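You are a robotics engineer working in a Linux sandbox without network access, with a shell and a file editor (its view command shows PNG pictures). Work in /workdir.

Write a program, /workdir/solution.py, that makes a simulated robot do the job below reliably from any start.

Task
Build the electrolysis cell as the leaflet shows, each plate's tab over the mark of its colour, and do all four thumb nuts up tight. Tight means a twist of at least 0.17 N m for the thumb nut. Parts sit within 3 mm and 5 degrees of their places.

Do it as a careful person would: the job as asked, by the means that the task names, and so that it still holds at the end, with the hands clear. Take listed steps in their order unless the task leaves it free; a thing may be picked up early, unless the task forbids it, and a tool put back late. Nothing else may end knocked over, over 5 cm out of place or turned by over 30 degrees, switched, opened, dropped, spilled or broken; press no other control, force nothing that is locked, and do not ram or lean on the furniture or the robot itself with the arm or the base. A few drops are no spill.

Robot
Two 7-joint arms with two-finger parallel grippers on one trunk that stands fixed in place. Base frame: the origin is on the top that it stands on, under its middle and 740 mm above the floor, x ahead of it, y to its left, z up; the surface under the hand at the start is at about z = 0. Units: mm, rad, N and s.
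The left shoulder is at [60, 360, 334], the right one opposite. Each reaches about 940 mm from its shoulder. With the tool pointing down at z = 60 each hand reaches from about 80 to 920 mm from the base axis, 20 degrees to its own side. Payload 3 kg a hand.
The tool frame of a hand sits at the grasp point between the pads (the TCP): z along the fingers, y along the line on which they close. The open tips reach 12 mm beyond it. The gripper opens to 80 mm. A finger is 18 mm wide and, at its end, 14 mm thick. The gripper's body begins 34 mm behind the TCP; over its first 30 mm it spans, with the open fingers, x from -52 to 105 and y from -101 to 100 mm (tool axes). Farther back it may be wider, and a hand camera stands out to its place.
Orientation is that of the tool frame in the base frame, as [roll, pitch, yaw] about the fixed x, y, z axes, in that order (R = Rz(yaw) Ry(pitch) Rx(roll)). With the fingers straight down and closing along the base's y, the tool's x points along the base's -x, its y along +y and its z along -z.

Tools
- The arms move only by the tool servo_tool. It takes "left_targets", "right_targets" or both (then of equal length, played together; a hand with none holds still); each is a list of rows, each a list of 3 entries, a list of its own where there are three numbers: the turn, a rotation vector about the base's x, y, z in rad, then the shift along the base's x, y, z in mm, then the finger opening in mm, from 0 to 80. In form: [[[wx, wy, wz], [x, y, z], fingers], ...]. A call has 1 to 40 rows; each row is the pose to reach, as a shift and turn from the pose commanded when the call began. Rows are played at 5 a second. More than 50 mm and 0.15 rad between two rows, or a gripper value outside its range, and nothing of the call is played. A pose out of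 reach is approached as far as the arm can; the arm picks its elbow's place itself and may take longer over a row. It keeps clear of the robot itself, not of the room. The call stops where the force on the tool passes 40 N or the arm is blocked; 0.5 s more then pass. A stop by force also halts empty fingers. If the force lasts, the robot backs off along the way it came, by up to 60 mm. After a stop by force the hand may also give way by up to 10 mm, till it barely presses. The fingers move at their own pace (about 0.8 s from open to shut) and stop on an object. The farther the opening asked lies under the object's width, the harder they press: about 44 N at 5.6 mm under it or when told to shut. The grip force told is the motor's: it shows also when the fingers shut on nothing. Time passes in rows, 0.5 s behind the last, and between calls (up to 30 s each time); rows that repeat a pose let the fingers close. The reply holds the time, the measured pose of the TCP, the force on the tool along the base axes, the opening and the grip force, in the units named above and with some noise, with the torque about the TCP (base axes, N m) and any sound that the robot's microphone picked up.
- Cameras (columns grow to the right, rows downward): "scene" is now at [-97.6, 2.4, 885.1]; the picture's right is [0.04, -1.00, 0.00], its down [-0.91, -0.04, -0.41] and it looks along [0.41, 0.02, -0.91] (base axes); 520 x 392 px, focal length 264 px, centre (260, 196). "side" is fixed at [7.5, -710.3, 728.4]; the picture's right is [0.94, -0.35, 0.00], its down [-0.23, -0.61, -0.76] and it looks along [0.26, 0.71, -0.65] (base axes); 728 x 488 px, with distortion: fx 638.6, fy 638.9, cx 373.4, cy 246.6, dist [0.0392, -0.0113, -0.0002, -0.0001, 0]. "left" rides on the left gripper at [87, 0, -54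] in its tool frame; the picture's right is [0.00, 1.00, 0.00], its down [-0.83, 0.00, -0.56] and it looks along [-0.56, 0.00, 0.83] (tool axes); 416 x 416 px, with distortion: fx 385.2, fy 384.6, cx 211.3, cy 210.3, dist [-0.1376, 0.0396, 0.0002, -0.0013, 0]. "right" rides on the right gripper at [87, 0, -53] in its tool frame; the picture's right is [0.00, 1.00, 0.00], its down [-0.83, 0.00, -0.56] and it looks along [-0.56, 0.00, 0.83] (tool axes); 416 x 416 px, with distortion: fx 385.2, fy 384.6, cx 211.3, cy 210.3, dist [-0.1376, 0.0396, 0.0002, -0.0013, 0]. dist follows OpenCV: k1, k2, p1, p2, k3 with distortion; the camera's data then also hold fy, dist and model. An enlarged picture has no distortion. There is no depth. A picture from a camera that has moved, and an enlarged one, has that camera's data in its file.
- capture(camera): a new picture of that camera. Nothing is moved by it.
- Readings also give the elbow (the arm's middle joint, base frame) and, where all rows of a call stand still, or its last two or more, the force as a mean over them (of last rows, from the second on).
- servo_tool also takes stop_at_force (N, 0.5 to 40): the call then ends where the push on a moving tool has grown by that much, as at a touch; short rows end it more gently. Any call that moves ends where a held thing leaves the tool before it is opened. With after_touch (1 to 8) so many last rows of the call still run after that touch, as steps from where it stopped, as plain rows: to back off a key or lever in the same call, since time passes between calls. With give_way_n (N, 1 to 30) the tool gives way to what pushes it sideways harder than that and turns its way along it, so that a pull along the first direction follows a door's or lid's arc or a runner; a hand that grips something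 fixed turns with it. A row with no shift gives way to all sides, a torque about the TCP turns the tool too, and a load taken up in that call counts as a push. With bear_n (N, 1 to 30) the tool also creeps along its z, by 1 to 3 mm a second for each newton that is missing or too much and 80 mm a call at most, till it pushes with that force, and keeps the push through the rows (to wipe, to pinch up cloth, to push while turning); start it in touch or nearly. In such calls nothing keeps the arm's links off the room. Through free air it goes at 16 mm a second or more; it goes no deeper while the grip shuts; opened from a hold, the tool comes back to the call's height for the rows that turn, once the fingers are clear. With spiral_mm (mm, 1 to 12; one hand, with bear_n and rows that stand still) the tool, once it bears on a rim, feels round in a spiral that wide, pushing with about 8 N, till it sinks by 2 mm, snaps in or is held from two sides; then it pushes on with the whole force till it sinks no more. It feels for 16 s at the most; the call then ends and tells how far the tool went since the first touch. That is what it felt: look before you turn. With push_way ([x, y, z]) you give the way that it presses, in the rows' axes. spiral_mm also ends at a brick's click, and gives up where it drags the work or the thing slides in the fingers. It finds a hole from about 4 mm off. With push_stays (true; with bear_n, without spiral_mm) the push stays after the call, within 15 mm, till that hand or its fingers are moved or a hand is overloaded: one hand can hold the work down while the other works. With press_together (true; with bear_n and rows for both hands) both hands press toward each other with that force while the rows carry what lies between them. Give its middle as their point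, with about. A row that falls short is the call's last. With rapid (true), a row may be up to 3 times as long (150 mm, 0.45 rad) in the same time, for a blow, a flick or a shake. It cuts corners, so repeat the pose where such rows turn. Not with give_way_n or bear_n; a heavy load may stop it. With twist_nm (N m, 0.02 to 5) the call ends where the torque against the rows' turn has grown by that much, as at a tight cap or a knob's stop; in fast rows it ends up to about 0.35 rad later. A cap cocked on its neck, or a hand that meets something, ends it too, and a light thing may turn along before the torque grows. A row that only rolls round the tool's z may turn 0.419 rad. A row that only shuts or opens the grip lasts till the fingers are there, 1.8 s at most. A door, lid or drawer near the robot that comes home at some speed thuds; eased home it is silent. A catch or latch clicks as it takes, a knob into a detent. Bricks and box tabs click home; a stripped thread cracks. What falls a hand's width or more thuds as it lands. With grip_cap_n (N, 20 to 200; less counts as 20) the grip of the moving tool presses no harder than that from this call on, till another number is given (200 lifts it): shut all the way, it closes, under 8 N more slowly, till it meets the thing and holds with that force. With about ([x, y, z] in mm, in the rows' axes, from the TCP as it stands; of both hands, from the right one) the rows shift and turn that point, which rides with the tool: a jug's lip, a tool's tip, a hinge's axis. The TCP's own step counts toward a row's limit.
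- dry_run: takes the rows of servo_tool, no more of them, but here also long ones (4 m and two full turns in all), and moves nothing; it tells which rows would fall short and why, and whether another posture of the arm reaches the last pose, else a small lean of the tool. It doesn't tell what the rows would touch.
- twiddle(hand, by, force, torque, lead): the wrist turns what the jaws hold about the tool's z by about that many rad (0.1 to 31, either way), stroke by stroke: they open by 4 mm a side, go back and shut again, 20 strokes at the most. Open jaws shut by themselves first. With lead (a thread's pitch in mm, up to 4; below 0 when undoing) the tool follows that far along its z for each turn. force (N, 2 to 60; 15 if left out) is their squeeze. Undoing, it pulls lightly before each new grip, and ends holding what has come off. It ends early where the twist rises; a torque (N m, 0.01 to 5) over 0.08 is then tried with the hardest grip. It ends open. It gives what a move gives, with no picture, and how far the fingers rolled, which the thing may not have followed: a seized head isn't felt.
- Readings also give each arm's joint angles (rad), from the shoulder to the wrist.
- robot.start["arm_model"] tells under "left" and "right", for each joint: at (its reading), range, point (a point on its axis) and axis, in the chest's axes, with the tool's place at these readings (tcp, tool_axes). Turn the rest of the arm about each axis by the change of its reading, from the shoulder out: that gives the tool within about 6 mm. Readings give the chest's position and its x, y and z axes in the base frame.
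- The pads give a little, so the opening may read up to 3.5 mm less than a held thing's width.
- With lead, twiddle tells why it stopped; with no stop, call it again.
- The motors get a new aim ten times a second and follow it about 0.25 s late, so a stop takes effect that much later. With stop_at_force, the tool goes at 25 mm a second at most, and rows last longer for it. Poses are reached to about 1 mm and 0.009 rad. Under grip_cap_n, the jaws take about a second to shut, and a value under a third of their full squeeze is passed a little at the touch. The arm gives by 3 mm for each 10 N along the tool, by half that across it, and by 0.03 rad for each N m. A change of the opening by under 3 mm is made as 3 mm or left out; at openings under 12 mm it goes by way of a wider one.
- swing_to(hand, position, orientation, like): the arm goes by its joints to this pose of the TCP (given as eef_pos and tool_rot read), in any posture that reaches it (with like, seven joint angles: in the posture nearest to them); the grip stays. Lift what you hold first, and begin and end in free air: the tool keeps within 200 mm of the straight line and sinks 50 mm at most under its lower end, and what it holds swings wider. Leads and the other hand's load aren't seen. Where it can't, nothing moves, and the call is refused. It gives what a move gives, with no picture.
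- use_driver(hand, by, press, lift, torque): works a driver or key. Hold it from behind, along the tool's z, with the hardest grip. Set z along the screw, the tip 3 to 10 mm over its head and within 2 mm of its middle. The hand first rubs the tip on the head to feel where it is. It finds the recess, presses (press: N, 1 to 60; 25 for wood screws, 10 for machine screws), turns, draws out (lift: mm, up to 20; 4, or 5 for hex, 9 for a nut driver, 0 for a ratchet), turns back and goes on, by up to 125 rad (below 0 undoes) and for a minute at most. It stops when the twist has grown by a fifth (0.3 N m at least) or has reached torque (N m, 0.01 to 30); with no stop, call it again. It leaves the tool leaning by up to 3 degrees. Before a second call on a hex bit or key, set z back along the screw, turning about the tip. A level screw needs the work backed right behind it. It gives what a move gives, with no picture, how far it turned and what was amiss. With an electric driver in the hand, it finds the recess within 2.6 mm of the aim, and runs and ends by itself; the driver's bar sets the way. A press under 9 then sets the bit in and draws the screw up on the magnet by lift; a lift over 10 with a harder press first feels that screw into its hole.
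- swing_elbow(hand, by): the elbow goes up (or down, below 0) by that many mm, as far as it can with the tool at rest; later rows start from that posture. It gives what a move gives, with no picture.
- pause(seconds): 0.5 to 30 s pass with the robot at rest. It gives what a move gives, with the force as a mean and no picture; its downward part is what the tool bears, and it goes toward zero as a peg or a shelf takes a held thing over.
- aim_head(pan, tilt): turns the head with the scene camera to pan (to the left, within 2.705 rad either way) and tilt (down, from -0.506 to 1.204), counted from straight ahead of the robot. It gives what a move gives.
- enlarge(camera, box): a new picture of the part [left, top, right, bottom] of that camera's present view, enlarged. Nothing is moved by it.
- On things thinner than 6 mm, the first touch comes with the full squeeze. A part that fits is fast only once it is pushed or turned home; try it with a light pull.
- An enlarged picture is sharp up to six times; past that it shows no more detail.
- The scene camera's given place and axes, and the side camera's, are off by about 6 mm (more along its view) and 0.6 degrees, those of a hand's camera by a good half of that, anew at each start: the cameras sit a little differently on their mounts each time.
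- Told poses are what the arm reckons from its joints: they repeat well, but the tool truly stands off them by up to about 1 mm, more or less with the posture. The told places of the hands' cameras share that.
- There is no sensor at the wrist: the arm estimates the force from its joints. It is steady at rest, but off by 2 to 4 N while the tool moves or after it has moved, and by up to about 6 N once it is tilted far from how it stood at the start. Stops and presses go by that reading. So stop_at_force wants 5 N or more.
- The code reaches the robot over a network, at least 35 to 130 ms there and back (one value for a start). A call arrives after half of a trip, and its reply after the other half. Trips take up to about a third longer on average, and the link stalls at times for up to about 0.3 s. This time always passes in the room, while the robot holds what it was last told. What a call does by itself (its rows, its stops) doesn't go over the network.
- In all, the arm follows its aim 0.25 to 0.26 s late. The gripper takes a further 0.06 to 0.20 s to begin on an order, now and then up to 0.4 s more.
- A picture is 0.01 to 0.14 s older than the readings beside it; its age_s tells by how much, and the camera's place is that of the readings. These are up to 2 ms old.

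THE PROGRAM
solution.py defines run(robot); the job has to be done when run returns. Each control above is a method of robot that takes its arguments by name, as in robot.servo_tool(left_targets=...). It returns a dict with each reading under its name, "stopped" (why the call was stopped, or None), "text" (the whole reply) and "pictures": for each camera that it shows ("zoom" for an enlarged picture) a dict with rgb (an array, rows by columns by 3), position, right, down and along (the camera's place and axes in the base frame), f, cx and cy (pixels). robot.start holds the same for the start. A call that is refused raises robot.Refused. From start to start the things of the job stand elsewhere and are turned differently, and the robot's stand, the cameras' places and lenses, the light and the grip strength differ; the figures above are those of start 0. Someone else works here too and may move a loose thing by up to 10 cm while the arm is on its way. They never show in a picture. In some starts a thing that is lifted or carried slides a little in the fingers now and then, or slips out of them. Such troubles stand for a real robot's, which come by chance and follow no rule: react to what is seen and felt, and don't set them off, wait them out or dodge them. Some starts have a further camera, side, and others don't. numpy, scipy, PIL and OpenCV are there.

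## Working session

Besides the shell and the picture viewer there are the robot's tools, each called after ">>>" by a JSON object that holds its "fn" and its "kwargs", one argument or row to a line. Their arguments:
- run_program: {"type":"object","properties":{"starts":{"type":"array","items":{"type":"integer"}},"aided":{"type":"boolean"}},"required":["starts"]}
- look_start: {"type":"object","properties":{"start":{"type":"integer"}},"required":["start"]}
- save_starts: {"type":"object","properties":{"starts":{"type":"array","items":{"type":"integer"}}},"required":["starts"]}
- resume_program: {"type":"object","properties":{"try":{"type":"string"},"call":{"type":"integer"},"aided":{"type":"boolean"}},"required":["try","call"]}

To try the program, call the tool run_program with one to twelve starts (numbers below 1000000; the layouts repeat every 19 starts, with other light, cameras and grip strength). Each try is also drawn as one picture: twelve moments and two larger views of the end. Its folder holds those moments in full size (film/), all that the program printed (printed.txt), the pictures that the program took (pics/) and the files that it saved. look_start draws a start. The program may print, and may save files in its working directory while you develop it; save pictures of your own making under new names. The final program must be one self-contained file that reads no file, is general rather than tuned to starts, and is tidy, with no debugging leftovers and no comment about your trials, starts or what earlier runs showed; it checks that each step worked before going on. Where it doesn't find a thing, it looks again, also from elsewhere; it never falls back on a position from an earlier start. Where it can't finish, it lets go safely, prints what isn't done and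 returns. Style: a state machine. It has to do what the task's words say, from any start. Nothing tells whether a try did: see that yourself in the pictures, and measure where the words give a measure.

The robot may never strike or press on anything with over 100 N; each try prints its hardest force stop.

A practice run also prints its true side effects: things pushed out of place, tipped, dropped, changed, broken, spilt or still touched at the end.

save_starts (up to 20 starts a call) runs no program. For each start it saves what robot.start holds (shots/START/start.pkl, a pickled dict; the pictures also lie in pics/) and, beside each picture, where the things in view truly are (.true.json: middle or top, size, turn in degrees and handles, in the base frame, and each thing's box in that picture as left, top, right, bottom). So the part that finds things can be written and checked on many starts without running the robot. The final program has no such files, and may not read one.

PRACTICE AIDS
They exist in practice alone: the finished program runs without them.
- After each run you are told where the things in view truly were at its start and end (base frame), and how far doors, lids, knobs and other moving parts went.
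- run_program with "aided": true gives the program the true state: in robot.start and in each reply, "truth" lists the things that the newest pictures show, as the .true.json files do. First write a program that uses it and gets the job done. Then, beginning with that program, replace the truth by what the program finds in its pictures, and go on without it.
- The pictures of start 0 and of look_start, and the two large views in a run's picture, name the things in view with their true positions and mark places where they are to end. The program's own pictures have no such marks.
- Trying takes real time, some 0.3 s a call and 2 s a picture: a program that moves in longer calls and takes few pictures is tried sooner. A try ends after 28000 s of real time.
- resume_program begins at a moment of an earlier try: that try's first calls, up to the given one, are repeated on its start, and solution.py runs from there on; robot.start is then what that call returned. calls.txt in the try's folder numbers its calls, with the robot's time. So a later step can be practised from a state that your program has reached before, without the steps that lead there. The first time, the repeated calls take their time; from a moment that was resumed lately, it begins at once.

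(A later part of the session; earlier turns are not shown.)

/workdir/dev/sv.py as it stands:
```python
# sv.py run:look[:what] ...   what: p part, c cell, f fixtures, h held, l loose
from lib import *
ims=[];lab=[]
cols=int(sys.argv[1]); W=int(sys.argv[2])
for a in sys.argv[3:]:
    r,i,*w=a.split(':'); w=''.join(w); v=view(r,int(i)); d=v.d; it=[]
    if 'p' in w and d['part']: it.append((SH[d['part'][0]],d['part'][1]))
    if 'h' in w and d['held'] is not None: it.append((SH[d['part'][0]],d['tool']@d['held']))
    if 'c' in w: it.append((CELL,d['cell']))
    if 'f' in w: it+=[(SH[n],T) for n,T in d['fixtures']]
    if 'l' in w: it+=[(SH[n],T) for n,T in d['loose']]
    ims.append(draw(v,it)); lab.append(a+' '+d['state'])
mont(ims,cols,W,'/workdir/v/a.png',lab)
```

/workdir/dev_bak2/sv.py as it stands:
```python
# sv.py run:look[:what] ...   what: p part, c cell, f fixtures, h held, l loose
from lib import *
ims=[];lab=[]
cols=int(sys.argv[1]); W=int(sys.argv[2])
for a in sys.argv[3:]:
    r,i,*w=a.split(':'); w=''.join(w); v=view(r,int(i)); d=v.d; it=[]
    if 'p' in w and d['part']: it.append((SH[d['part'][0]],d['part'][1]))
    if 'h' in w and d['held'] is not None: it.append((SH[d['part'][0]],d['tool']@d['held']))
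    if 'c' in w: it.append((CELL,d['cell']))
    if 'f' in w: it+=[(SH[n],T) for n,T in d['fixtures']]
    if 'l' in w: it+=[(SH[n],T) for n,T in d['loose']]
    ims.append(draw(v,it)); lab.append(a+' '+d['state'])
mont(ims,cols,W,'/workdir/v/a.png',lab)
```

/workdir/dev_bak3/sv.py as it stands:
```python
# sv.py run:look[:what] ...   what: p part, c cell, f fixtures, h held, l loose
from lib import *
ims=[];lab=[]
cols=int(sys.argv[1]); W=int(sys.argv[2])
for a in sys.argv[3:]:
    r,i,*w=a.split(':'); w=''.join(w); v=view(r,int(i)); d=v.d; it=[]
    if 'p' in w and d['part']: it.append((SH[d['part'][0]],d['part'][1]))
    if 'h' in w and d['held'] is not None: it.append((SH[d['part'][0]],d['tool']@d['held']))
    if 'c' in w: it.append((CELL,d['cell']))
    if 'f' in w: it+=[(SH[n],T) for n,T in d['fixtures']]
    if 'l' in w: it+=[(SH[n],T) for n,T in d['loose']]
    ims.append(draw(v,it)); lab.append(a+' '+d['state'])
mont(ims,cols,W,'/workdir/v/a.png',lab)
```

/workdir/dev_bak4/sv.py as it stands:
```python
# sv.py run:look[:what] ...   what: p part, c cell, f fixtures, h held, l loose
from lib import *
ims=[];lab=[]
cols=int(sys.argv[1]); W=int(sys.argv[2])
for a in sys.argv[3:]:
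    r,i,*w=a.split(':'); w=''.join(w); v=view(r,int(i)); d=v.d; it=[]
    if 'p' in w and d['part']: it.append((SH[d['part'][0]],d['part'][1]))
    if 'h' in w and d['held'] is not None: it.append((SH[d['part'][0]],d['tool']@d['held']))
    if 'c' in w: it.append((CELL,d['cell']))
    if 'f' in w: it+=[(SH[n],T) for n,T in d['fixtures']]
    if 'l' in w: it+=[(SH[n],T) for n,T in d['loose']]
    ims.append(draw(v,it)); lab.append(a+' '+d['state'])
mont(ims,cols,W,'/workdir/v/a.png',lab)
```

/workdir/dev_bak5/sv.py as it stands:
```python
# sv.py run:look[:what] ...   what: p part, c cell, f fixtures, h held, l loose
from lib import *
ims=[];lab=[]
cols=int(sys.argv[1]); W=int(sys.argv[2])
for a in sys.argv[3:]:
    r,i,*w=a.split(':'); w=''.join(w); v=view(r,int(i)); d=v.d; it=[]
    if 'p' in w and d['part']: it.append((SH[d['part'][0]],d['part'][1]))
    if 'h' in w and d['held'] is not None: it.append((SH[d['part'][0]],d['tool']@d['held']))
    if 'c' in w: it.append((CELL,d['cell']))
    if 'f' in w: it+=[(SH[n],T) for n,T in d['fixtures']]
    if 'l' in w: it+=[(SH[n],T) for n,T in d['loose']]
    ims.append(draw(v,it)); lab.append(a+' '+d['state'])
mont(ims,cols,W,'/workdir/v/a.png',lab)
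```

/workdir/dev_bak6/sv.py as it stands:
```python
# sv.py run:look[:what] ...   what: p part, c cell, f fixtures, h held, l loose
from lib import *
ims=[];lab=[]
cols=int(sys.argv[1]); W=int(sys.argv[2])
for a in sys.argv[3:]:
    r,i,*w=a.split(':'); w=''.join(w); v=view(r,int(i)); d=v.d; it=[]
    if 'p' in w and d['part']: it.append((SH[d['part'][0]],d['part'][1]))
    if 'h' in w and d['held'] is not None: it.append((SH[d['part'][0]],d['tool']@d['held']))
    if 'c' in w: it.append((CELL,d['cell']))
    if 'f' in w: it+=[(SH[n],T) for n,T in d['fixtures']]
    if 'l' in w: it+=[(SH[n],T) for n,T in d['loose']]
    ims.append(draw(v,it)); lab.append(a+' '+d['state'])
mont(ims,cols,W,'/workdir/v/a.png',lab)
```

View /workdir/v/a.png

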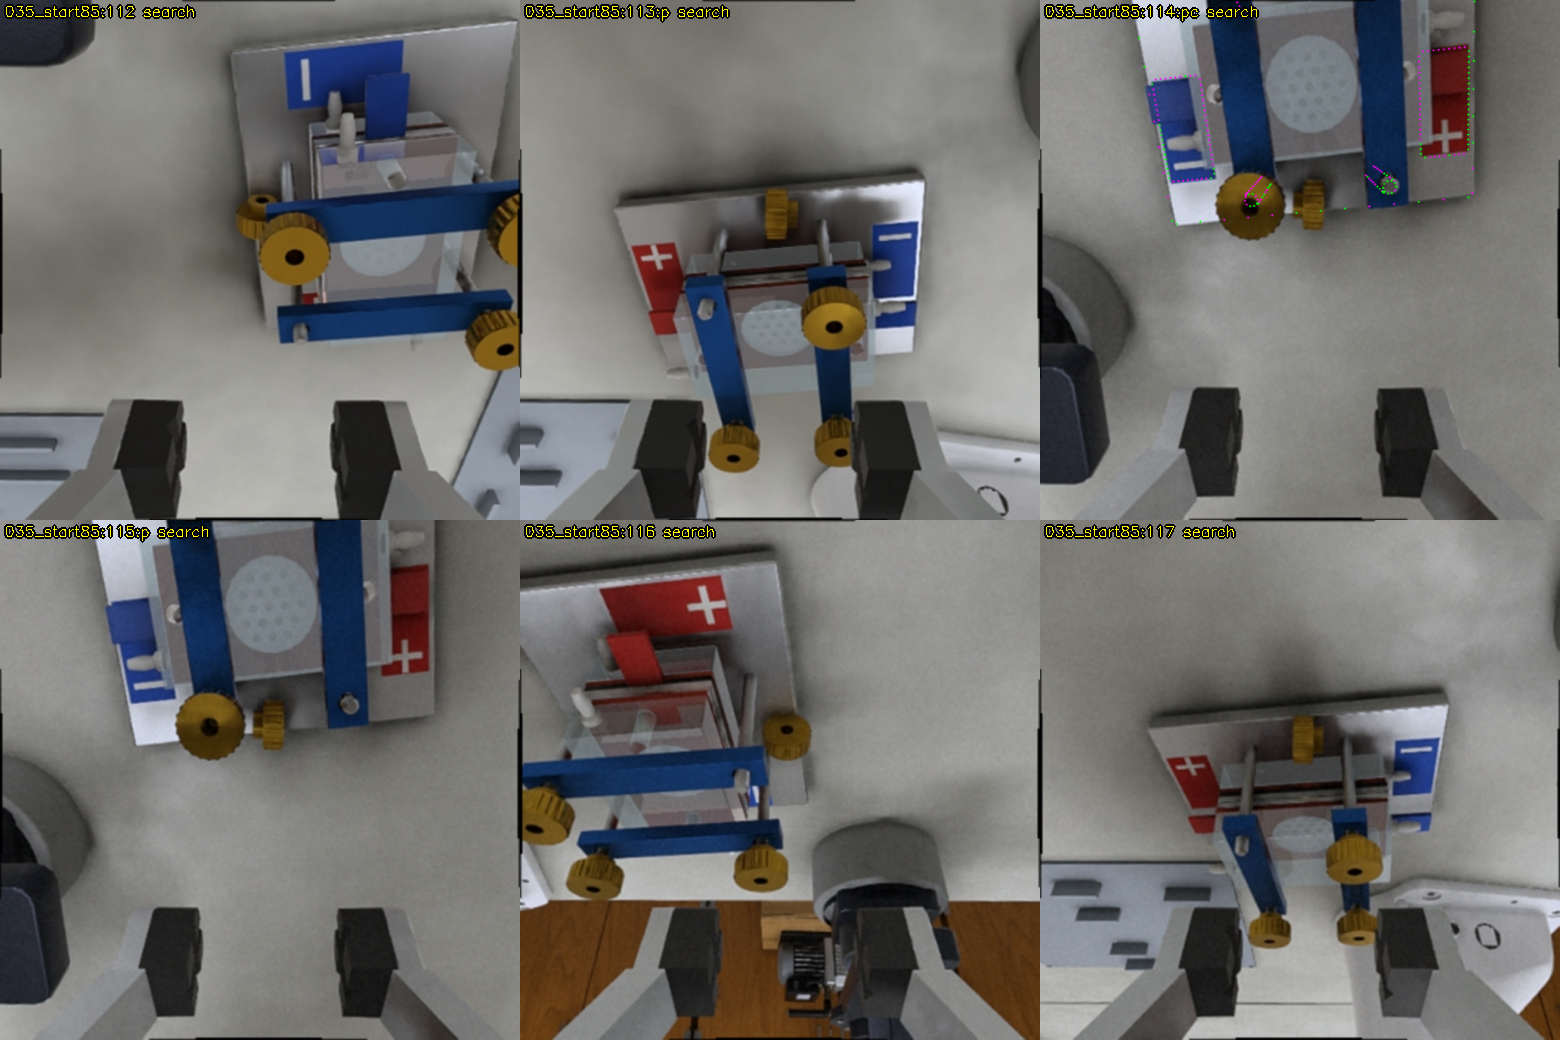

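```bash
cd /workdir/dev; sed -n '335,455p' ../runs/035_start84/log.txt | grep -v "^    search" | cut -c1-210; echo ...; sed -n '630,690p' ../runs/035_start84/log.txt | grep -v "^    search" | cut -c1-210
```

```text
  #196 274.1 servo r {'stop_at_force': 8.0} [274.1 231.9  46.6] y-82 t0 w 66.7 g 0.0 F [1.2, -0.5, 1.4] Mz -0.03  
  #197 276.7 servo r {'stop_at_force': 5.0} [274.4 231.5  27.9] y-82 t0 w 66.7 g 0.0 F [1.7, -2.3, 2.4] Mz 0.02  
  #198 278.1 servo r {'grip_cap_n': 20} [271.9 231.6  27.9] y-82 t0 w 55.6 g 18.5 F [-3.1, -1.7, 1.3] Mz -0.13  
  #199 279.2 servo r  [273.7 230.9  42.8] y-82 t0 w 55.6 g 18.0 F [1.7, -1.2, -1.1] Mz -0.19  
  #200 280.4 servo r  [273.8 231.4  73.2] y-82 t0 w 55.6 g 18.2 F [2.0, -1.8, -2.1] Mz -0.07  
  #201 281.6 servo r  [275.6 230.8 140.5] y-82 t0 w 55.6 g 18.1 F [2.3, -0.8, -2.2] Mz -0.09  
CARRY cathode plate 3
  look 37 r
    best_fit cathode plate (275.8 232.1 131.1 y-81 t1) 0.65  err[-0.5  1.2 -0.9] tt0
  #204 284.1 swing r  [366.4 229.9 200.4] y-82 t0 w 55.6 g 18.4 F [0.4, 0.5, -1.7] Mz -0.07  
  #205 287.1 swing r  [257.4  40.6 133.7] y34 t1 w 40.8 g 0.0 F [0.2, -1.9, -0.1] Mz 0.04 stopped (right hand): the held thing left the tool; the commanded pose ['heard: thud']
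TROUBLE carry the part slipped out of the fingers
RECOVER cathode plate 3
  #206 288.3 servo r  [258.5  41.5 134.2] y34 t1 w 63.7 g 0.0 F [0.8, -1.6, 0.1] Mz -0.05  
CHOOSE cathode plate 3
   plan right (194.3 -52.9 53.2 y101 t179) c1.2 w56.0 o0   part None held None cpu0
SEARCH cathode plate 3
  #207 290.2 swing r  [323.8  40.4 157. ] y0 t17 w 63.7 g 0.1 F [1.0, 0.0, -0.1] Mz 0.03  
  look 38 r
CHOOSE cathode plate 3
   plan right (241.5 43.9 20.7 y-148 t168) c2.5 w56.0 o66   part (248.1 47.2 14.2 y32 t12) held None cpu3
APPROACH cathode plate 3
  #210 300.5 swing r  [237.9  48.9 130.3] y-148 t12 w 63.7 g 0.0 F [1.1, -1.5, -0.1] Mz -0.21  
  look 39 r
    locate cathode plate (246.0 47.4 9.9 y31 t11) 0.77  err[ 0.3  0.6 -0.1] tt11
  #213 305.4 servo r  [237.9  49.  130.3] y-148 t12 w 66.7 g 0.0 F [1.2, -1.6, -0.1] Mz -0.21  
  #214 308.6 servo r {'stop_at_force': 12.0} [235.4  49.2  64.9] y-149 t11 w 66.7 g 0.2 F [1.2, 0.0, 1.2] Mz -0.01  
  look 40 r
    locate cathode plate (245.6 47.1 10.7 y31 t11) 0.79  err[-0.2  0.2  0.7] tt11
   plan right (238.0 44.1 20.9 y-149 t169) c0.6 w56.0 o66   part (245.2 46.9 11.2 y31 t11) held None cpu5
GRIP cathode plate 3
  #217 312.5 servo r  [235.8  49.1  55.3] y-149 t11 w 66.7 g 0.1 F [0.1, -0.7, 0.8] Mz 0.03  
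  #218 313.9 servo r {'stop_at_force': 8.0} [236.1  46.1  36.5] y-149 t11 w 66.7 g 0.1 F [1.5, -1.3, 0.1] Mz 0.02  
  #219 314.6 servo r  [236.2  46.1  36.6] y-149 t11 w 66.7 g 0.0 F [1.7, -1.2, 0.4] Mz 0.02  
  #220 316.0 servo r {'stop_at_force': 5.0} [237.7  43.6  20.6] y-149 t11 w 66.7 g 0.0 F [1.1, -1.5, 1.3] Mz 0.0  
  #221 317.4 servo r {'grip_cap_n': 20} [237.7  43.6  20.7] y-149 t11 w 55.6 g 18.9 F [1.1, -1.5, 1.4] Mz -0.01  
  #222 318.6 servo r  [237.1  46.1  36. ] y-149 t11 w 55.6 g 18.7 F [-0.2, -1.1, -0.9] Mz -0.15  
  #223 319.7 servo r  [234.7  49.4  65.8] y-149 t11 w 55.6 g 18.7 F [1.3, -1.0, -2.1] Mz 0.0  
  #224 320.9 servo r  [234.2  49.4 131.3] y-149 t11 w 55.6 g 18.5 F [1.7, -1.3, -2.9] Mz -0.04  
CARRY cathode plate 3
  look 41 r
    best_fit cathode plate (242.3 52.7 120.6 y32 t11) 0.57  err[ 0.6 -0.1  0.6] tt11
  #227 324.9 swing r  [195.7 -64.1 142.2] y-79 t1 w 55.6 g 18.2 F [1.2, -0.4, -3.1] Mz 0.12  
   plan right (195.9 -63.7 52.9 y-79 t180) c0.4 w56.0 o0   part (245.2 46.9 11.2 y31 t11) held (-9.9 -0.2 9.2 y180 t180) cpu0
ALIGN cathode plate 3
  look 42 r
    best_fit cathode plate (193.8 -54.7 133.3 y102 t0) 0.68  err[-0.4  0.1 -0.7] tt1
    best_fit cell base (194.0 -54.0 -0.0 y102 t0) 0.68  err[-0. -0. -0.] tt0
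    fit cell base (194.0 -54.0 -0.0 y102 t0) 0.67  err[-0. -0. -0.] tt0
  #230 327.6 servo r  [195.9 -63.5 103.2] y-79 t0 w 55.6 g 18.5 F [1.3, -0.5, -1.9] Mz 0.14  
  #231 329.2 servo r {'stop_at_force': 8.0} [195.8 -63.5  78.5] y-79 t0 w 55.6 g 18.5 F [0.2, -0.4, -1.1] Mz 0.06  
  look 43 r
    best_fit cathode plate (194.0 -54.1 69.1 y102 t0) 0.66  err[-0.3  0.7 -0.9] tt0
    best_fit cell base (194.0 -54.0 0.1 y101 t0) 0.65  err[-0.   0.   0.1] tt0
    fit cell base (194.0 -54.0 0.1 y101 t0) 0.66  err[-0.   0.   0.1] tt0
   plan right (195.7 -63.5 52.8 y-79 t180) c-1.3 w56.0 o0   part (245.2 46.9 11.2 y31 t11) held (-9.7 -0.1 9.1 y180 t180) cpu1
INSERT cathode plate 3
  #234 331.6 servo r  [195.5 -63.7  73.8] y-79 t0 w 55.6 g 18.8 F [0.3, 0.3, -0.4] Mz 0.03  
  #235 332.4 servo r  [195.4 -63.7  73.5] y-79 t0 w 55.6 g 18.4 F [0.5, 0.1, 0.1] Mz 0.01  
  #236 333.1 servo r  [195.4 -63.7  73.5] y-79 t0 w 55.6 g 18.4 F [0.6, 0.0, 0.0] Mz 0.0  
  #237 333.9 servo r  [195.4 -63.7  73.5] y-79 t0 w 55.6 g 18.3 F [0.6, 0.2, 0.0] Mz 0.0  
  #238 335.9 servo r {'stop_at_force': 12.0} [196.3 -63.   53. ] y-79 t0 w 55.6 g 18.5 F [1.9, -0.5, -0.8] Mz 0.06  
  #239 336.9 servo r  [196.3 -63.1  53. ] y-79 t0 w 63.5 g 0.0 F [2.0, -0.6, 0.4] Mz 0.07  
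  #240 338.0 servo r  [196.2 -63.5  78.3] y-79 t0 w 63.5 g 0.1 F [3.4, -0.2, -0.5] Mz -0.11  
  #241 339.2 servo r  [195.3 -63.7 142.3] y-79 t0 w 63.5 g 0.1 F [1.7, -0.1, -1.6] Mz -0.05  
CHECK cathode plate 3
  look 44 r
    best_fit cell base (194.0 -53.9 -0.0 y101 t0) 0.68  err[-0.   0.1 -0. ] tt0
    fit cell base (194.0 -53.9 -0.1 y101 t0) 0.68  err[-0.   0.1 -0.1] tt0
    best_fit cathode plate (194.3 -53.7 41.0 y102 t5) 0.62  err[ 0.1  0.1 -1. ] tt0
TROUBLE check the cathode plate does not lie on its seat
RECOVER cathode plate 3
CHOOSE cathode plate 3
TROUBLE choose there is no way to take the cathode plate as it seems to lie
RECOVER cathode plate 3
CHOOSE cathode plate 3
SEARCH cathode plate 3
  #244 347.4 swing r  [212.8 -43.  169.9] y30 t0 w 63.5 g 0.0 F [0.4, -2.5, -0.9] Mz -0.16  
  look 45 r
CHOOSE cathode plate 3
   plan left (193.4 -46.3 52.7 y101 t180) c5.2 w56.0 o66 floor  part (195.0 -54.1 42.0 y101 t0) held None cpu1
APPROACH cathode plate 3
  #247 352.9 swing r  [148.2  20.7 230.6] y30 t0 w 63.5 g 0.1 F [2.4, -0.7, -1.2] Mz 0.0  
  #248 356.0 swing r  [ 432.1 -245.5  822.2] y-112 t34 w 63.5 g 0.2 F [2.0, -0.9, -1.7] Mz 0.0  
  #249 358.4 swing l  [ 256.8 -110.   223.2] y101 t0 w 64.0 g 0.1 F [-0.1, -0.3, 1.1] Mz -0.05  
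  #250 359.6 swing l  [193.4 -45.8 162.7] y101 t0 w 64.0 g 0.2 F [1.3, -1.4, -1.2] Mz -0.05  
  look 46 l
    locate cathode plate (194.7 -55.1 41.1 y101 t2) 0.69  err[ 0.4 -1.4 -0.9] tt0
  #253 363.5 servo l  [193.7 -46.1 162.9] y101 t0 w 67.0 g 0.1 F [1.1, -1.0, -1.3] Mz -0.09  
  #254 366.7 servo l {'stop_at_force': 12.0} [192.7 -47.6  96.8] y102 t0 w 67.0 g 0.1 F [0.4, -1.6, -0.4] Mz -0.03  
  look 47 l
    locate cathode plate (195.0 -55.0 40.6 y101 t1) 0.70  err[ 0.7 -1.2 -1.4] tt0
  #257 370.4 servo l  [192.7 -47.5 102.8] y101 t0 w 67.0 g 0.1 F [1.0, -1.2, -1.5] Mz -0.07  
  #258 371.5 servo l  [192.8 -47.4 163.2] y101 t0 w 67.0 g 0.0 F [0.9, -0.7, -2.4] Mz -0.07  
CHOOSE cathode plate 3
TROUBLE choose there is no way to take the cathode plate as it seems to lie
RECOVER cathode plate 3
...
CHOOSE cathode plate 3
TROUBLE choose there is no way to take the cathode plate as it seems to lie
RECOVER cathode plate 3
CHOOSE cathode plate 3
SEARCH cathode plate 3
  #308 478.3 swing l  [213.8 -45.1 170.5] y30 t0 w 67.0 g 0.2 F [-0.8, -0.8, -1.4] Mz 0.06  
  look 61 l
CHOOSE cathode plate 3
   plan left (193.9 -46.5 52.7 y-78 t180) c4.7 w56.0 o66 floor  part (195.5 -54.4 41.8 y102 t0) held None cpu1
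APPROACH cathode plate 3
  #311 485.4 swing l  [194.3 -46.5 163.1] y-79 t0 w 67.0 g 0.1 F [1.2, -0.3, -1.7] Mz -0.01  
  look 62 l
    locate cathode plate (194.4 -54.2 41.1 y101 t1) 0.75  err[ 0.1 -0.4 -0.9] tt0
  #314 488.8 servo l  [194.3 -46.5 163.2] y-79 t0 w 67.0 g 0.1 F [1.2, -0.3, -1.7] Mz 0.01  
  #315 492.0 servo l {'stop_at_force': 12.0} [192.5 -46.2  97.7] y-79 t0 w 67.0 g 0.2 F [-0.4, -0.5, 0.4] Mz 0.34  
  look 63 l
    locate cathode plate (194.3 -54.9 40.9 y101 t1) 0.68  err[ 0.  -1.1 -1.1] tt0
   plan left (192.8 -47.1 52.7 y-79 t180) c3.1 w56.0 o66 floor  part (194.3 -54.9 40.9 y101 t0) held None cpu3
GRIP cathode plate 3
  #318 495.1 servo l  [192.9 -46.8  86.8] y-79 t0 w 67.0 g 0.0 F [0.8, -0.3, 0.3] Mz 0.15  
  #319 496.4 servo l {'stop_at_force': 8.0} [192.6 -47.1  68.8] y-79 t0 w 67.0 g 0.1 F [-0.7, -0.9, -0.6] Mz 0.16  
  #320 499.0 servo l {'stop_at_force': 5.0} [192.7 -47.2  49.7] y-79 t0 w 67.0 g 0.0 F [0.7, -1.0, -0.4] Mz -0.02  
  #321 500.4 servo l {'grip_cap_n': 20} [192.7 -47.2  49.9] y-79 t0 w 55.6 g 18.9 F [0.6, -0.9, -0.2] Mz -0.03  
  #322 503.4 servo l {'stop_at_force': 11.0} [192.6 -46.9  58. ] y-79 t0 w 55.6 g 18.0 F [0.5, 0.1, -3.6] Mz -0.05  
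  #323 504.5 servo l  [192.7 -47.   72.5] y-79 t0 w 55.6 g 18.9 F [1.1, -0.6, -3.8] Mz -0.21  
  #324 505.7 servo l  [192.5 -46.6 102.9] y-79 t0 w 55.6 g 18.7 F [1.0, -1.0, -3.7] Mz -0.03  
  #325 506.7 servo l  [192.5 -47.  162.8] y-79 t0 w 55.6 g 18.1 F [0.8, -1.0, -2.8] Mz -0.05  
CARRY cathode plate 3
  look 64 l
    best_fit cathode plate (193.9 -55.9 153.7 y101 t1) 0.62  err[-0.4 -2.1 -0.3] tt1
  #328 509.0 servo l  [191.9 -46.1 143.3] y-79 t1 w 55.6 g 18.4 F [-0.5, -0.7, -1.5] Mz -0.03  
   plan left (192.5 -45.4 53.0 y-79 t179) c0.3 w56.0 o0   part (194.3 -54.9 40.9 y101 t0) held (8.6 0.3 9.1 y180 t179) cpu0
ALIGN cathode plate 3
  look 65 l
    best_fit cathode plate (193.8 -54.7 133.9 y101 t0) 0.64  err[ 0.5 -2.  -1.1] tt1
    best_fit cell base (193.9 -54.5 0.1 y101 t0) 0.65  err[-0.1 -0.5  0.1] tt0
    fit cell base (193.9 -54.5 0.1 y101 t0) 0.66  err[-0.1 -0.5  0.1] tt0
  #331 511.6 servo l  [192.2 -46.2 102.4] y-79 t1 w 55.6 g 18.8 F [-0.5, -0.2, -1.4] Mz -0.05  
  #332 513.2 servo l {'stop_at_force': 8.0} [192.9 -45.5  76.8] y-79 t1 w 55.6 g 18.8 F [0.2, -0.2, -1.8] Mz 0.14  
  look 66 l
    best_fit cathode plate (194.3 -53.9 68.0 y101 t0) 0.61  err[-0.  -1.1 -1. ] tt1
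    best_fit cell base (194.0 -54.1 -0.1 y101 t0) 0.65  err[ 0.  -0.1 -0.1] tt0
    fit cell base (194.0 -54.1 -0.1 y101 t0) 0.65  err[ 0.  -0.1 -0.1] tt0
   plan left (192.7 -45.6 53.0 y-79 t179) c-1.3 w56.0 o0   part (194.3 -54.9 40.9 y101 t0) held (8.4 0.4 9.1 y180 t179) cpu1
```

```bash
cd /workdir/dev; sed -n '290,600p' ../runs/035_start68/log.txt | grep -E "plan|TROUBLE|left the tool|grip_cap|best_fit" | cut -c1-200 | head -90
```

```text
    best_fit membrane frame (276.2 -14.4 37.4 y-88 t0) 0.80  err[ 0.2 -0.4 -0.6] tt0
   plan right (256.2 216.7 19.0 y-90 t176) c2.5 w56.0 o66 floor  part (256.8 216.9 9.4 y-90 t4) held None cpu1
    best_fit sheet tray (359.3 270.8 -0.3 y0 t0) 0.72 
    best_fit sheet tray (359.6 270.7 -0.3 y0 t0) 0.70 
   plan right (262.8 213.3 23.2 y-88 t180) c-0.8 w56.0 o66   part (262.8 213.3 19.7 y-88 t0) held None cpu2
  #189 263.1 servo r {'grip_cap_n': 20} [262.6 213.2  23.2] y-88 t0 w 55.6 g 18.7 F [1.1, 0.8, 2.2] Mz 0.0  
  #192 266.7 servo r  [263.  213.3 131. ] y-88 t0 w 43.8 g 0.1 F [1.0, 1.1, -0.2] Mz -0.02 stopped in row 3 (right hand): the held thing left the tool; the comma 
TROUBLE grip the part slipped out of the fingers
   plan right (262.8 213.3 23.2 y-88 t180) c-0.8 w56.0 o66   part None held None cpu0
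   plan right (274.9 213.6 23.2 y91 t180) c2.2 w56.0 o66   part (274.9 213.6 19.7 y-89 t0) held None cpu1
    best_fit sheet tray (358.8 270.9 -0.5 y0 t0) 0.71 
    best_fit sheet tray (359.0 270.8 -0.5 y0 t0) 0.72 
   plan right (275.3 212.3 22.8 y91 t180) c-0.3 w56.0 o66   part (275.3 212.3 19.3 y-89 t0) held None cpu2
  #207 289.4 servo r {'grip_cap_n': 20} [275.8 212.9  22.8] y91 t0 w 55.6 g 18.8 F [1.1, 0.9, 1.4] Mz 0.15  
    best_fit cathode plate (275.3 211.8 128.9 y-89 t0) 0.73  err[-0.5 -0.2 -1.1] tt0
  #213 295.6 swing r  [280.4 190.8 142. ] y90 t0 w 37.8 g 0.0 F [0.6, 0.6, -0.2] Mz 0.1 stopped (right hand): the held thing left the tool; the commanded pose ['heard: thud']
TROUBLE carry the part slipped out of the fingers
   plan right (276.1 -14.2 52.7 y92 t180) c0.8 w56.0 o0   part None held None cpu0
   plan right (304.0 198.5 16.4 y87 t180) c12.1 w54.4 o64 floor  part (304.0 198.5 13.5 y-93 t17) held None cpu1
    best_fit sheet tray (358.6 270.8 -0.5 y0 t0) 0.72 
    best_fit sheet tray (358.5 270.7 -0.5 y0 t0) 0.68 
   plan right (304.3 198.0 16.5 y87 t180) c10.3 w54.4 o64 floor  part (304.3 198.0 13.7 y-93 t17) held None cpu4
  #230 320.1 servo r {'grip_cap_n': 20} [304.7 198.2  17.7] y87 t0 w 53.5 g 17.9 F [1.3, -0.3, 0.8] Mz 0.01  
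  #231 321.6 servo r  [296.3 198.4  28.6] y88 t1 w 23.1 g 8.3 F [-7.3, -1.6, 4.6] Mz 0.24 stopped in row 3 (right hand): the held thing left the tool; the comma 
TROUBLE grip the part slipped out of the fingers
   plan right (304.3 198.0 16.5 y87 t180) c10.3 w54.4 o64 floor  part None held None cpu0
   plan right (311.9 200.2 16.5 y-90 t180) c11.8 w54.8 o65 floor  part (311.9 200.2 12.9 y-90 t15) held None cpu2
    best_fit sheet tray (359.0 270.8 -0.5 y0 t0) 0.70 
    best_fit sheet tray (358.6 270.9 -0.4 y0 t0) 0.65 
   plan right (311.9 208.0 16.5 y-90 t180) c2.3 w55.1 o65 floor  part (311.9 200.0 12.2 y-90 t14) held None cpu4
  #249 358.0 servo r {'grip_cap_n': 20} [312.1 208.6  17.7] y-90 t0 w 54.2 g 18.0 F [0.3, 0.7, 0.9] Mz 0.08  
  #250 359.4 servo r  [305.3 208.6  27.8] y-90 t0 w 35.0 g 5.7 F [-9.5, -2.7, 5.0] Mz 0.0 stopped in row 3 (right hand): the held thing left the tool; the comma 
TROUBLE grip the part slipped out of the fingers
   plan right (311.9 208.0 16.5 y-90 t180) c2.3 w55.1 o65 floor  part None held None cpu0
   plan left (311.3 192.4 16.7 y90 t179) c4.6 w55.1 o65 floor  part (311.3 200.4 12.8 y-90 t14) held None cpu3
    best_fit sheet tray (359.7 270.6 -0.4 y0 t0) 0.67 
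    best_fit sheet tray (358.5 270.6 -0.3 y0 t0) 0.67 
   plan left (311.9 191.8 16.8 y90 t180) c2.3 w55.2 o65 floor  part (312.0 199.8 12.2 y-90 t13) held None cpu5
  #271 396.0 servo l {'grip_cap_n': 20} [312.6 191.4  17.5] y90 t0 w 54.2 g 17.5 F [2.2, -0.4, 0.1] Mz -0.23  
  #272 397.3 servo l  [305.8 191.7  29.3] y90 t1 w 35.3 g 6.1 F [-11.1, -4.3, 5.2] Mz -0.08 stopped in row 3 (left hand): the held thing left the tool; the comman 
TROUBLE grip the part slipped out of the fingers
   plan left (311.9 191.8 16.8 y90 t180) c2.3 w55.2 o65 floor  part None held None cpu0
   plan left (312.5 200.7 16.7 y-91 t179) c12.3 w54.8 o65 floor  part (312.5 200.7 13.3 y-90 t16) held None cpu2
    best_fit sheet tray (359.8 270.8 -0.5 y0 t0) 0.65 
    best_fit sheet tray (358.7 270.8 -0.4 y0 t0) 0.65 
   plan left (312.5 199.9 16.6 y-90 t180) c6.0 w55.1 o65 floor  part (312.5 200.0 12.6 y-90 t14) held None cpu6
  #290 431.2 servo l {'grip_cap_n': 20} [312.3 200.3  17. ] y-90 t1 w 54.2 g 17.8 F [-0.1, -0.5, 1.4] Mz 0.04  
  #291 432.6 servo l  [306.6 199.9  26.8] y-90 t1 w 36.8 g 8.0 F [-15.0, -0.4, 4.9] Mz -0.04 stopped in row 3 (left hand): the held thing left the tool; the comman 
TROUBLE grip the part slipped out of the fingers
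   plan left (312.5 199.9 16.6 y-90 t180) c6.0 w55.1 o65 floor  part None held None cpu0
   plan right (311.4 200.7 16.6 y-90 t180) c15.4 w54.6 o65 floor  part (311.4 200.7 13.5 y-90 t17) held None cpu2
    best_fit sheet tray (358.8 270.7 -0.3 y0 t0) 0.70 
    best_fit sheet tray (358.7 270.8 -0.3 y0 t0) 0.66 
   plan right (311.6 208.3 16.6 y-90 t180) c5.7 w55.1 o65 floor  part (311.6 200.3 12.5 y-90 t14) held None cpu6
  #312 473.4 servo r {'grip_cap_n': 20} [311.9 208.2  17.6] y-89 t0 w 54.2 g 18.1 F [0.0, -1.4, 0.5] Mz -0.09  
  #313 474.8 servo r  [304.  209.9  29.5] y-89 t1 w 31.1 g 6.3 F [-11.5, -3.9, 4.9] Mz 0.01 stopped in row 3 (right hand): the held thing left the tool; the comma 
TROUBLE grip the part slipped out of the fingers
   plan right (311.6 208.3 16.6 y-90 t180) c5.7 w55.1 o65 floor  part None held None cpu0
   plan right (312.0 209.5 16.5 y90 t180) c18.0 w54.6 o65 floor  part (312.0 201.5 13.1 y-90 t16) held None cpu2
    best_fit sheet tray (358.9 270.8 -0.5 y0 t0) 0.70 
    best_fit sheet tray (358.6 270.8 -0.5 y0 t0) 0.70 
   plan right (312.0 192.7 16.5 y90 t180) c7.5 w55.2 o65 floor  part (311.9 200.8 12.1 y-90 t14) held None cpu4
  #331 506.7 servo r {'grip_cap_n': 20} [311.7 192.2  18.2] y90 t1 w 54.2 g 17.0 F [1.3, 0.1, 2.4] Mz -0.15  
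  #332 507.6 servo r  [305.6 193.8  25.6] y91 t1 w 37.4 g 10.3 F [-8.6, -3.9, 8.1] Mz -0.04 stopped in row 2 (right hand): the held thing left the tool; the comma 
TROUBLE grip the part slipped out of the fingers
   plan right (312.0 192.7 16.5 y90 t180) c7.5 w55.2 o65 floor  part None held None cpu0
   plan left (311.8 195.0 16.4 y90 t180) c12.5 w55.0 o65 floor  part (311.8 203.0 12.2 y-90 t15) held None cpu2
    best_fit sheet tray (358.9 270.6 -0.4 y0 t0) 0.63 
    best_fit sheet tray (358.5 270.6 -0.3 y0 t0) 0.67 
   plan left (312.2 194.2 16.7 y90 t180) c10.1 w55.0 o65 floor  part (312.2 202.2 12.6 y-90 t14) held None cpu5
  #354 545.0 servo l {'grip_cap_n': 20} [312.  194.3  16.9] y90 t0 w 54.2 g 18.3 F [-1.0, -0.5, 0.1] Mz -0.19  
    best_fit cathode plate (312.1 201.9 121.3 y-91 t15) 0.71  err[ 0.1 -1.1 -0.7] tt15
   plan left (275.2 -22.4 60.6 y92 t165) c1.4 w55.0 o0   part (312.2 202.2 12.6 y-90 t14) held (7.7 -0.3 5.2 y-180 t165) cpu0
```

```bash
cd /workdir/dev; for n in 230 249 271 290 312 331 354; do grep -E "^  #($((n-2))|$((n-1))|$n) " ../runs/035_start68/log.txt | cut -c1-150; echo; done; python3 sv.py 3 520 035_start68:38:pf 035_start68:41 035_start68:44:pf 035_start80:31:pf 035_start80:34 035_start80:37:pf
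```

```text
  #228 318.1 servo r {'stop_at_force': 5.0} [304.5 198.2  16.7] y87 t0 w 64.4 g 0.1 F [1.2, -0.8, 1.6] Mz 0.01 stopped in row 10 (right hand): the for
  #229 318.9 servo r  [304.6 198.2  17.7] y87 t0 w 64.4 g 0.0 F [1.4, -0.2, 0.7] Mz 0.02  
  #230 320.1 servo r {'grip_cap_n': 20} [304.7 198.2  17.7] y87 t0 w 53.5 g 17.9 F [1.3, -0.3, 0.8] Mz 0.01  

  #247 355.9 servo r {'stop_at_force': 5.0} [312.2 208.8  16.6] y-90 t0 w 65.8 g 0.0 F [0.9, 1.9, 1.9] Mz 0.12 stopped in row 10 (right hand): the for
  #248 356.7 servo r  [312.3 208.7  17.7] y-90 t0 w 65.8 g 0.0 F [0.7, 1.0, 0.6] Mz 0.11  
  #249 358.0 servo r {'grip_cap_n': 20} [312.1 208.6  17.7] y-90 t0 w 54.2 g 18.0 F [0.3, 0.7, 0.9] Mz 0.08  

  #269 393.8 servo l {'stop_at_force': 5.0} [311.7 191.4  16.2] y90 t0 w 64.0 g 0.0 F [-0.9, -1.5, 0.9] Mz 0.01 stopped in row 10 (left hand): the for
  #270 394.6 servo l  [311.6 191.5  17.2] y90 t0 w 64.0 g 0.1 F [-0.9, -0.9, -0.2] Mz -0.11  
  #271 396.0 servo l {'grip_cap_n': 20} [312.6 191.4  17.5] y90 t0 w 54.2 g 17.5 F [2.2, -0.4, 0.1] Mz -0.23  

  #288 429.1 servo l {'stop_at_force': 5.0} [312.7 200.3  16.3] y-90 t0 w 63.3 g 0.1 F [-1.1, -0.6, 1.9] Mz 0.08 stopped in row 10 (left hand): the fo
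  #289 429.9 servo l  [312.8 200.3  17.2] y-90 t1 w 63.3 g 0.0 F [-0.6, 0.6, 0.6] Mz 0.02  
  #290 431.2 servo l {'grip_cap_n': 20} [312.3 200.3  17. ] y-90 t1 w 54.2 g 17.8 F [-0.1, -0.5, 1.4] Mz 0.04  

  #310 471.2 servo r {'stop_at_force': 5.0} [311.8 208.1  16.6] y-89 t0 w 63.3 g 0.1 F [-0.9, -0.5, 2.0] Mz 0.01 stopped in row 10 (right hand): the f
  #311 472.0 servo r  [311.9 208.2  17.7] y-89 t1 w 63.3 g 0.0 F [-0.4, -1.3, 0.5] Mz -0.1  
  #312 473.4 servo r {'grip_cap_n': 20} [311.9 208.2  17.6] y-89 t0 w 54.2 g 18.1 F [0.0, -1.4, 0.5] Mz -0.09  

  #329 504.5 servo r {'stop_at_force': 5.0} [311.8 192.5  16.6] y90 t1 w 65.8 g 0.1 F [1.2, 0.9, 2.0] Mz 0.12 stopped in row 10 (right hand): the forc
  #330 505.3 servo r  [311.7 192.5  17.9] y90 t1 w 65.8 g 0.0 F [1.5, 1.3, 0.0] Mz 0.07  
  #331 506.7 servo r {'grip_cap_n': 20} [311.7 192.2  18.2] y90 t1 w 54.2 g 17.0 F [1.3, 0.1, 2.4] Mz -0.15  

  #352 543.0 servo l {'stop_at_force': 5.0} [311.9 195.   16.3] y90 t0 w 65.5 g 0.1 F [-0.5, -0.6, 0.6] Mz 0.03 stopped in row 10 (left hand): the for
  #353 543.8 servo l  [311.9 195.   16.3] y90 t0 w 65.8 g 0.2 F [-1.0, -0.2, 1.0] Mz -0.01  
  #354 545.0 servo l {'grip_cap_n': 20} [312.  194.3  16.9] y90 t0 w 54.2 g 18.3 F [-1.0, -0.5, 0.1] Mz -0.19  
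```

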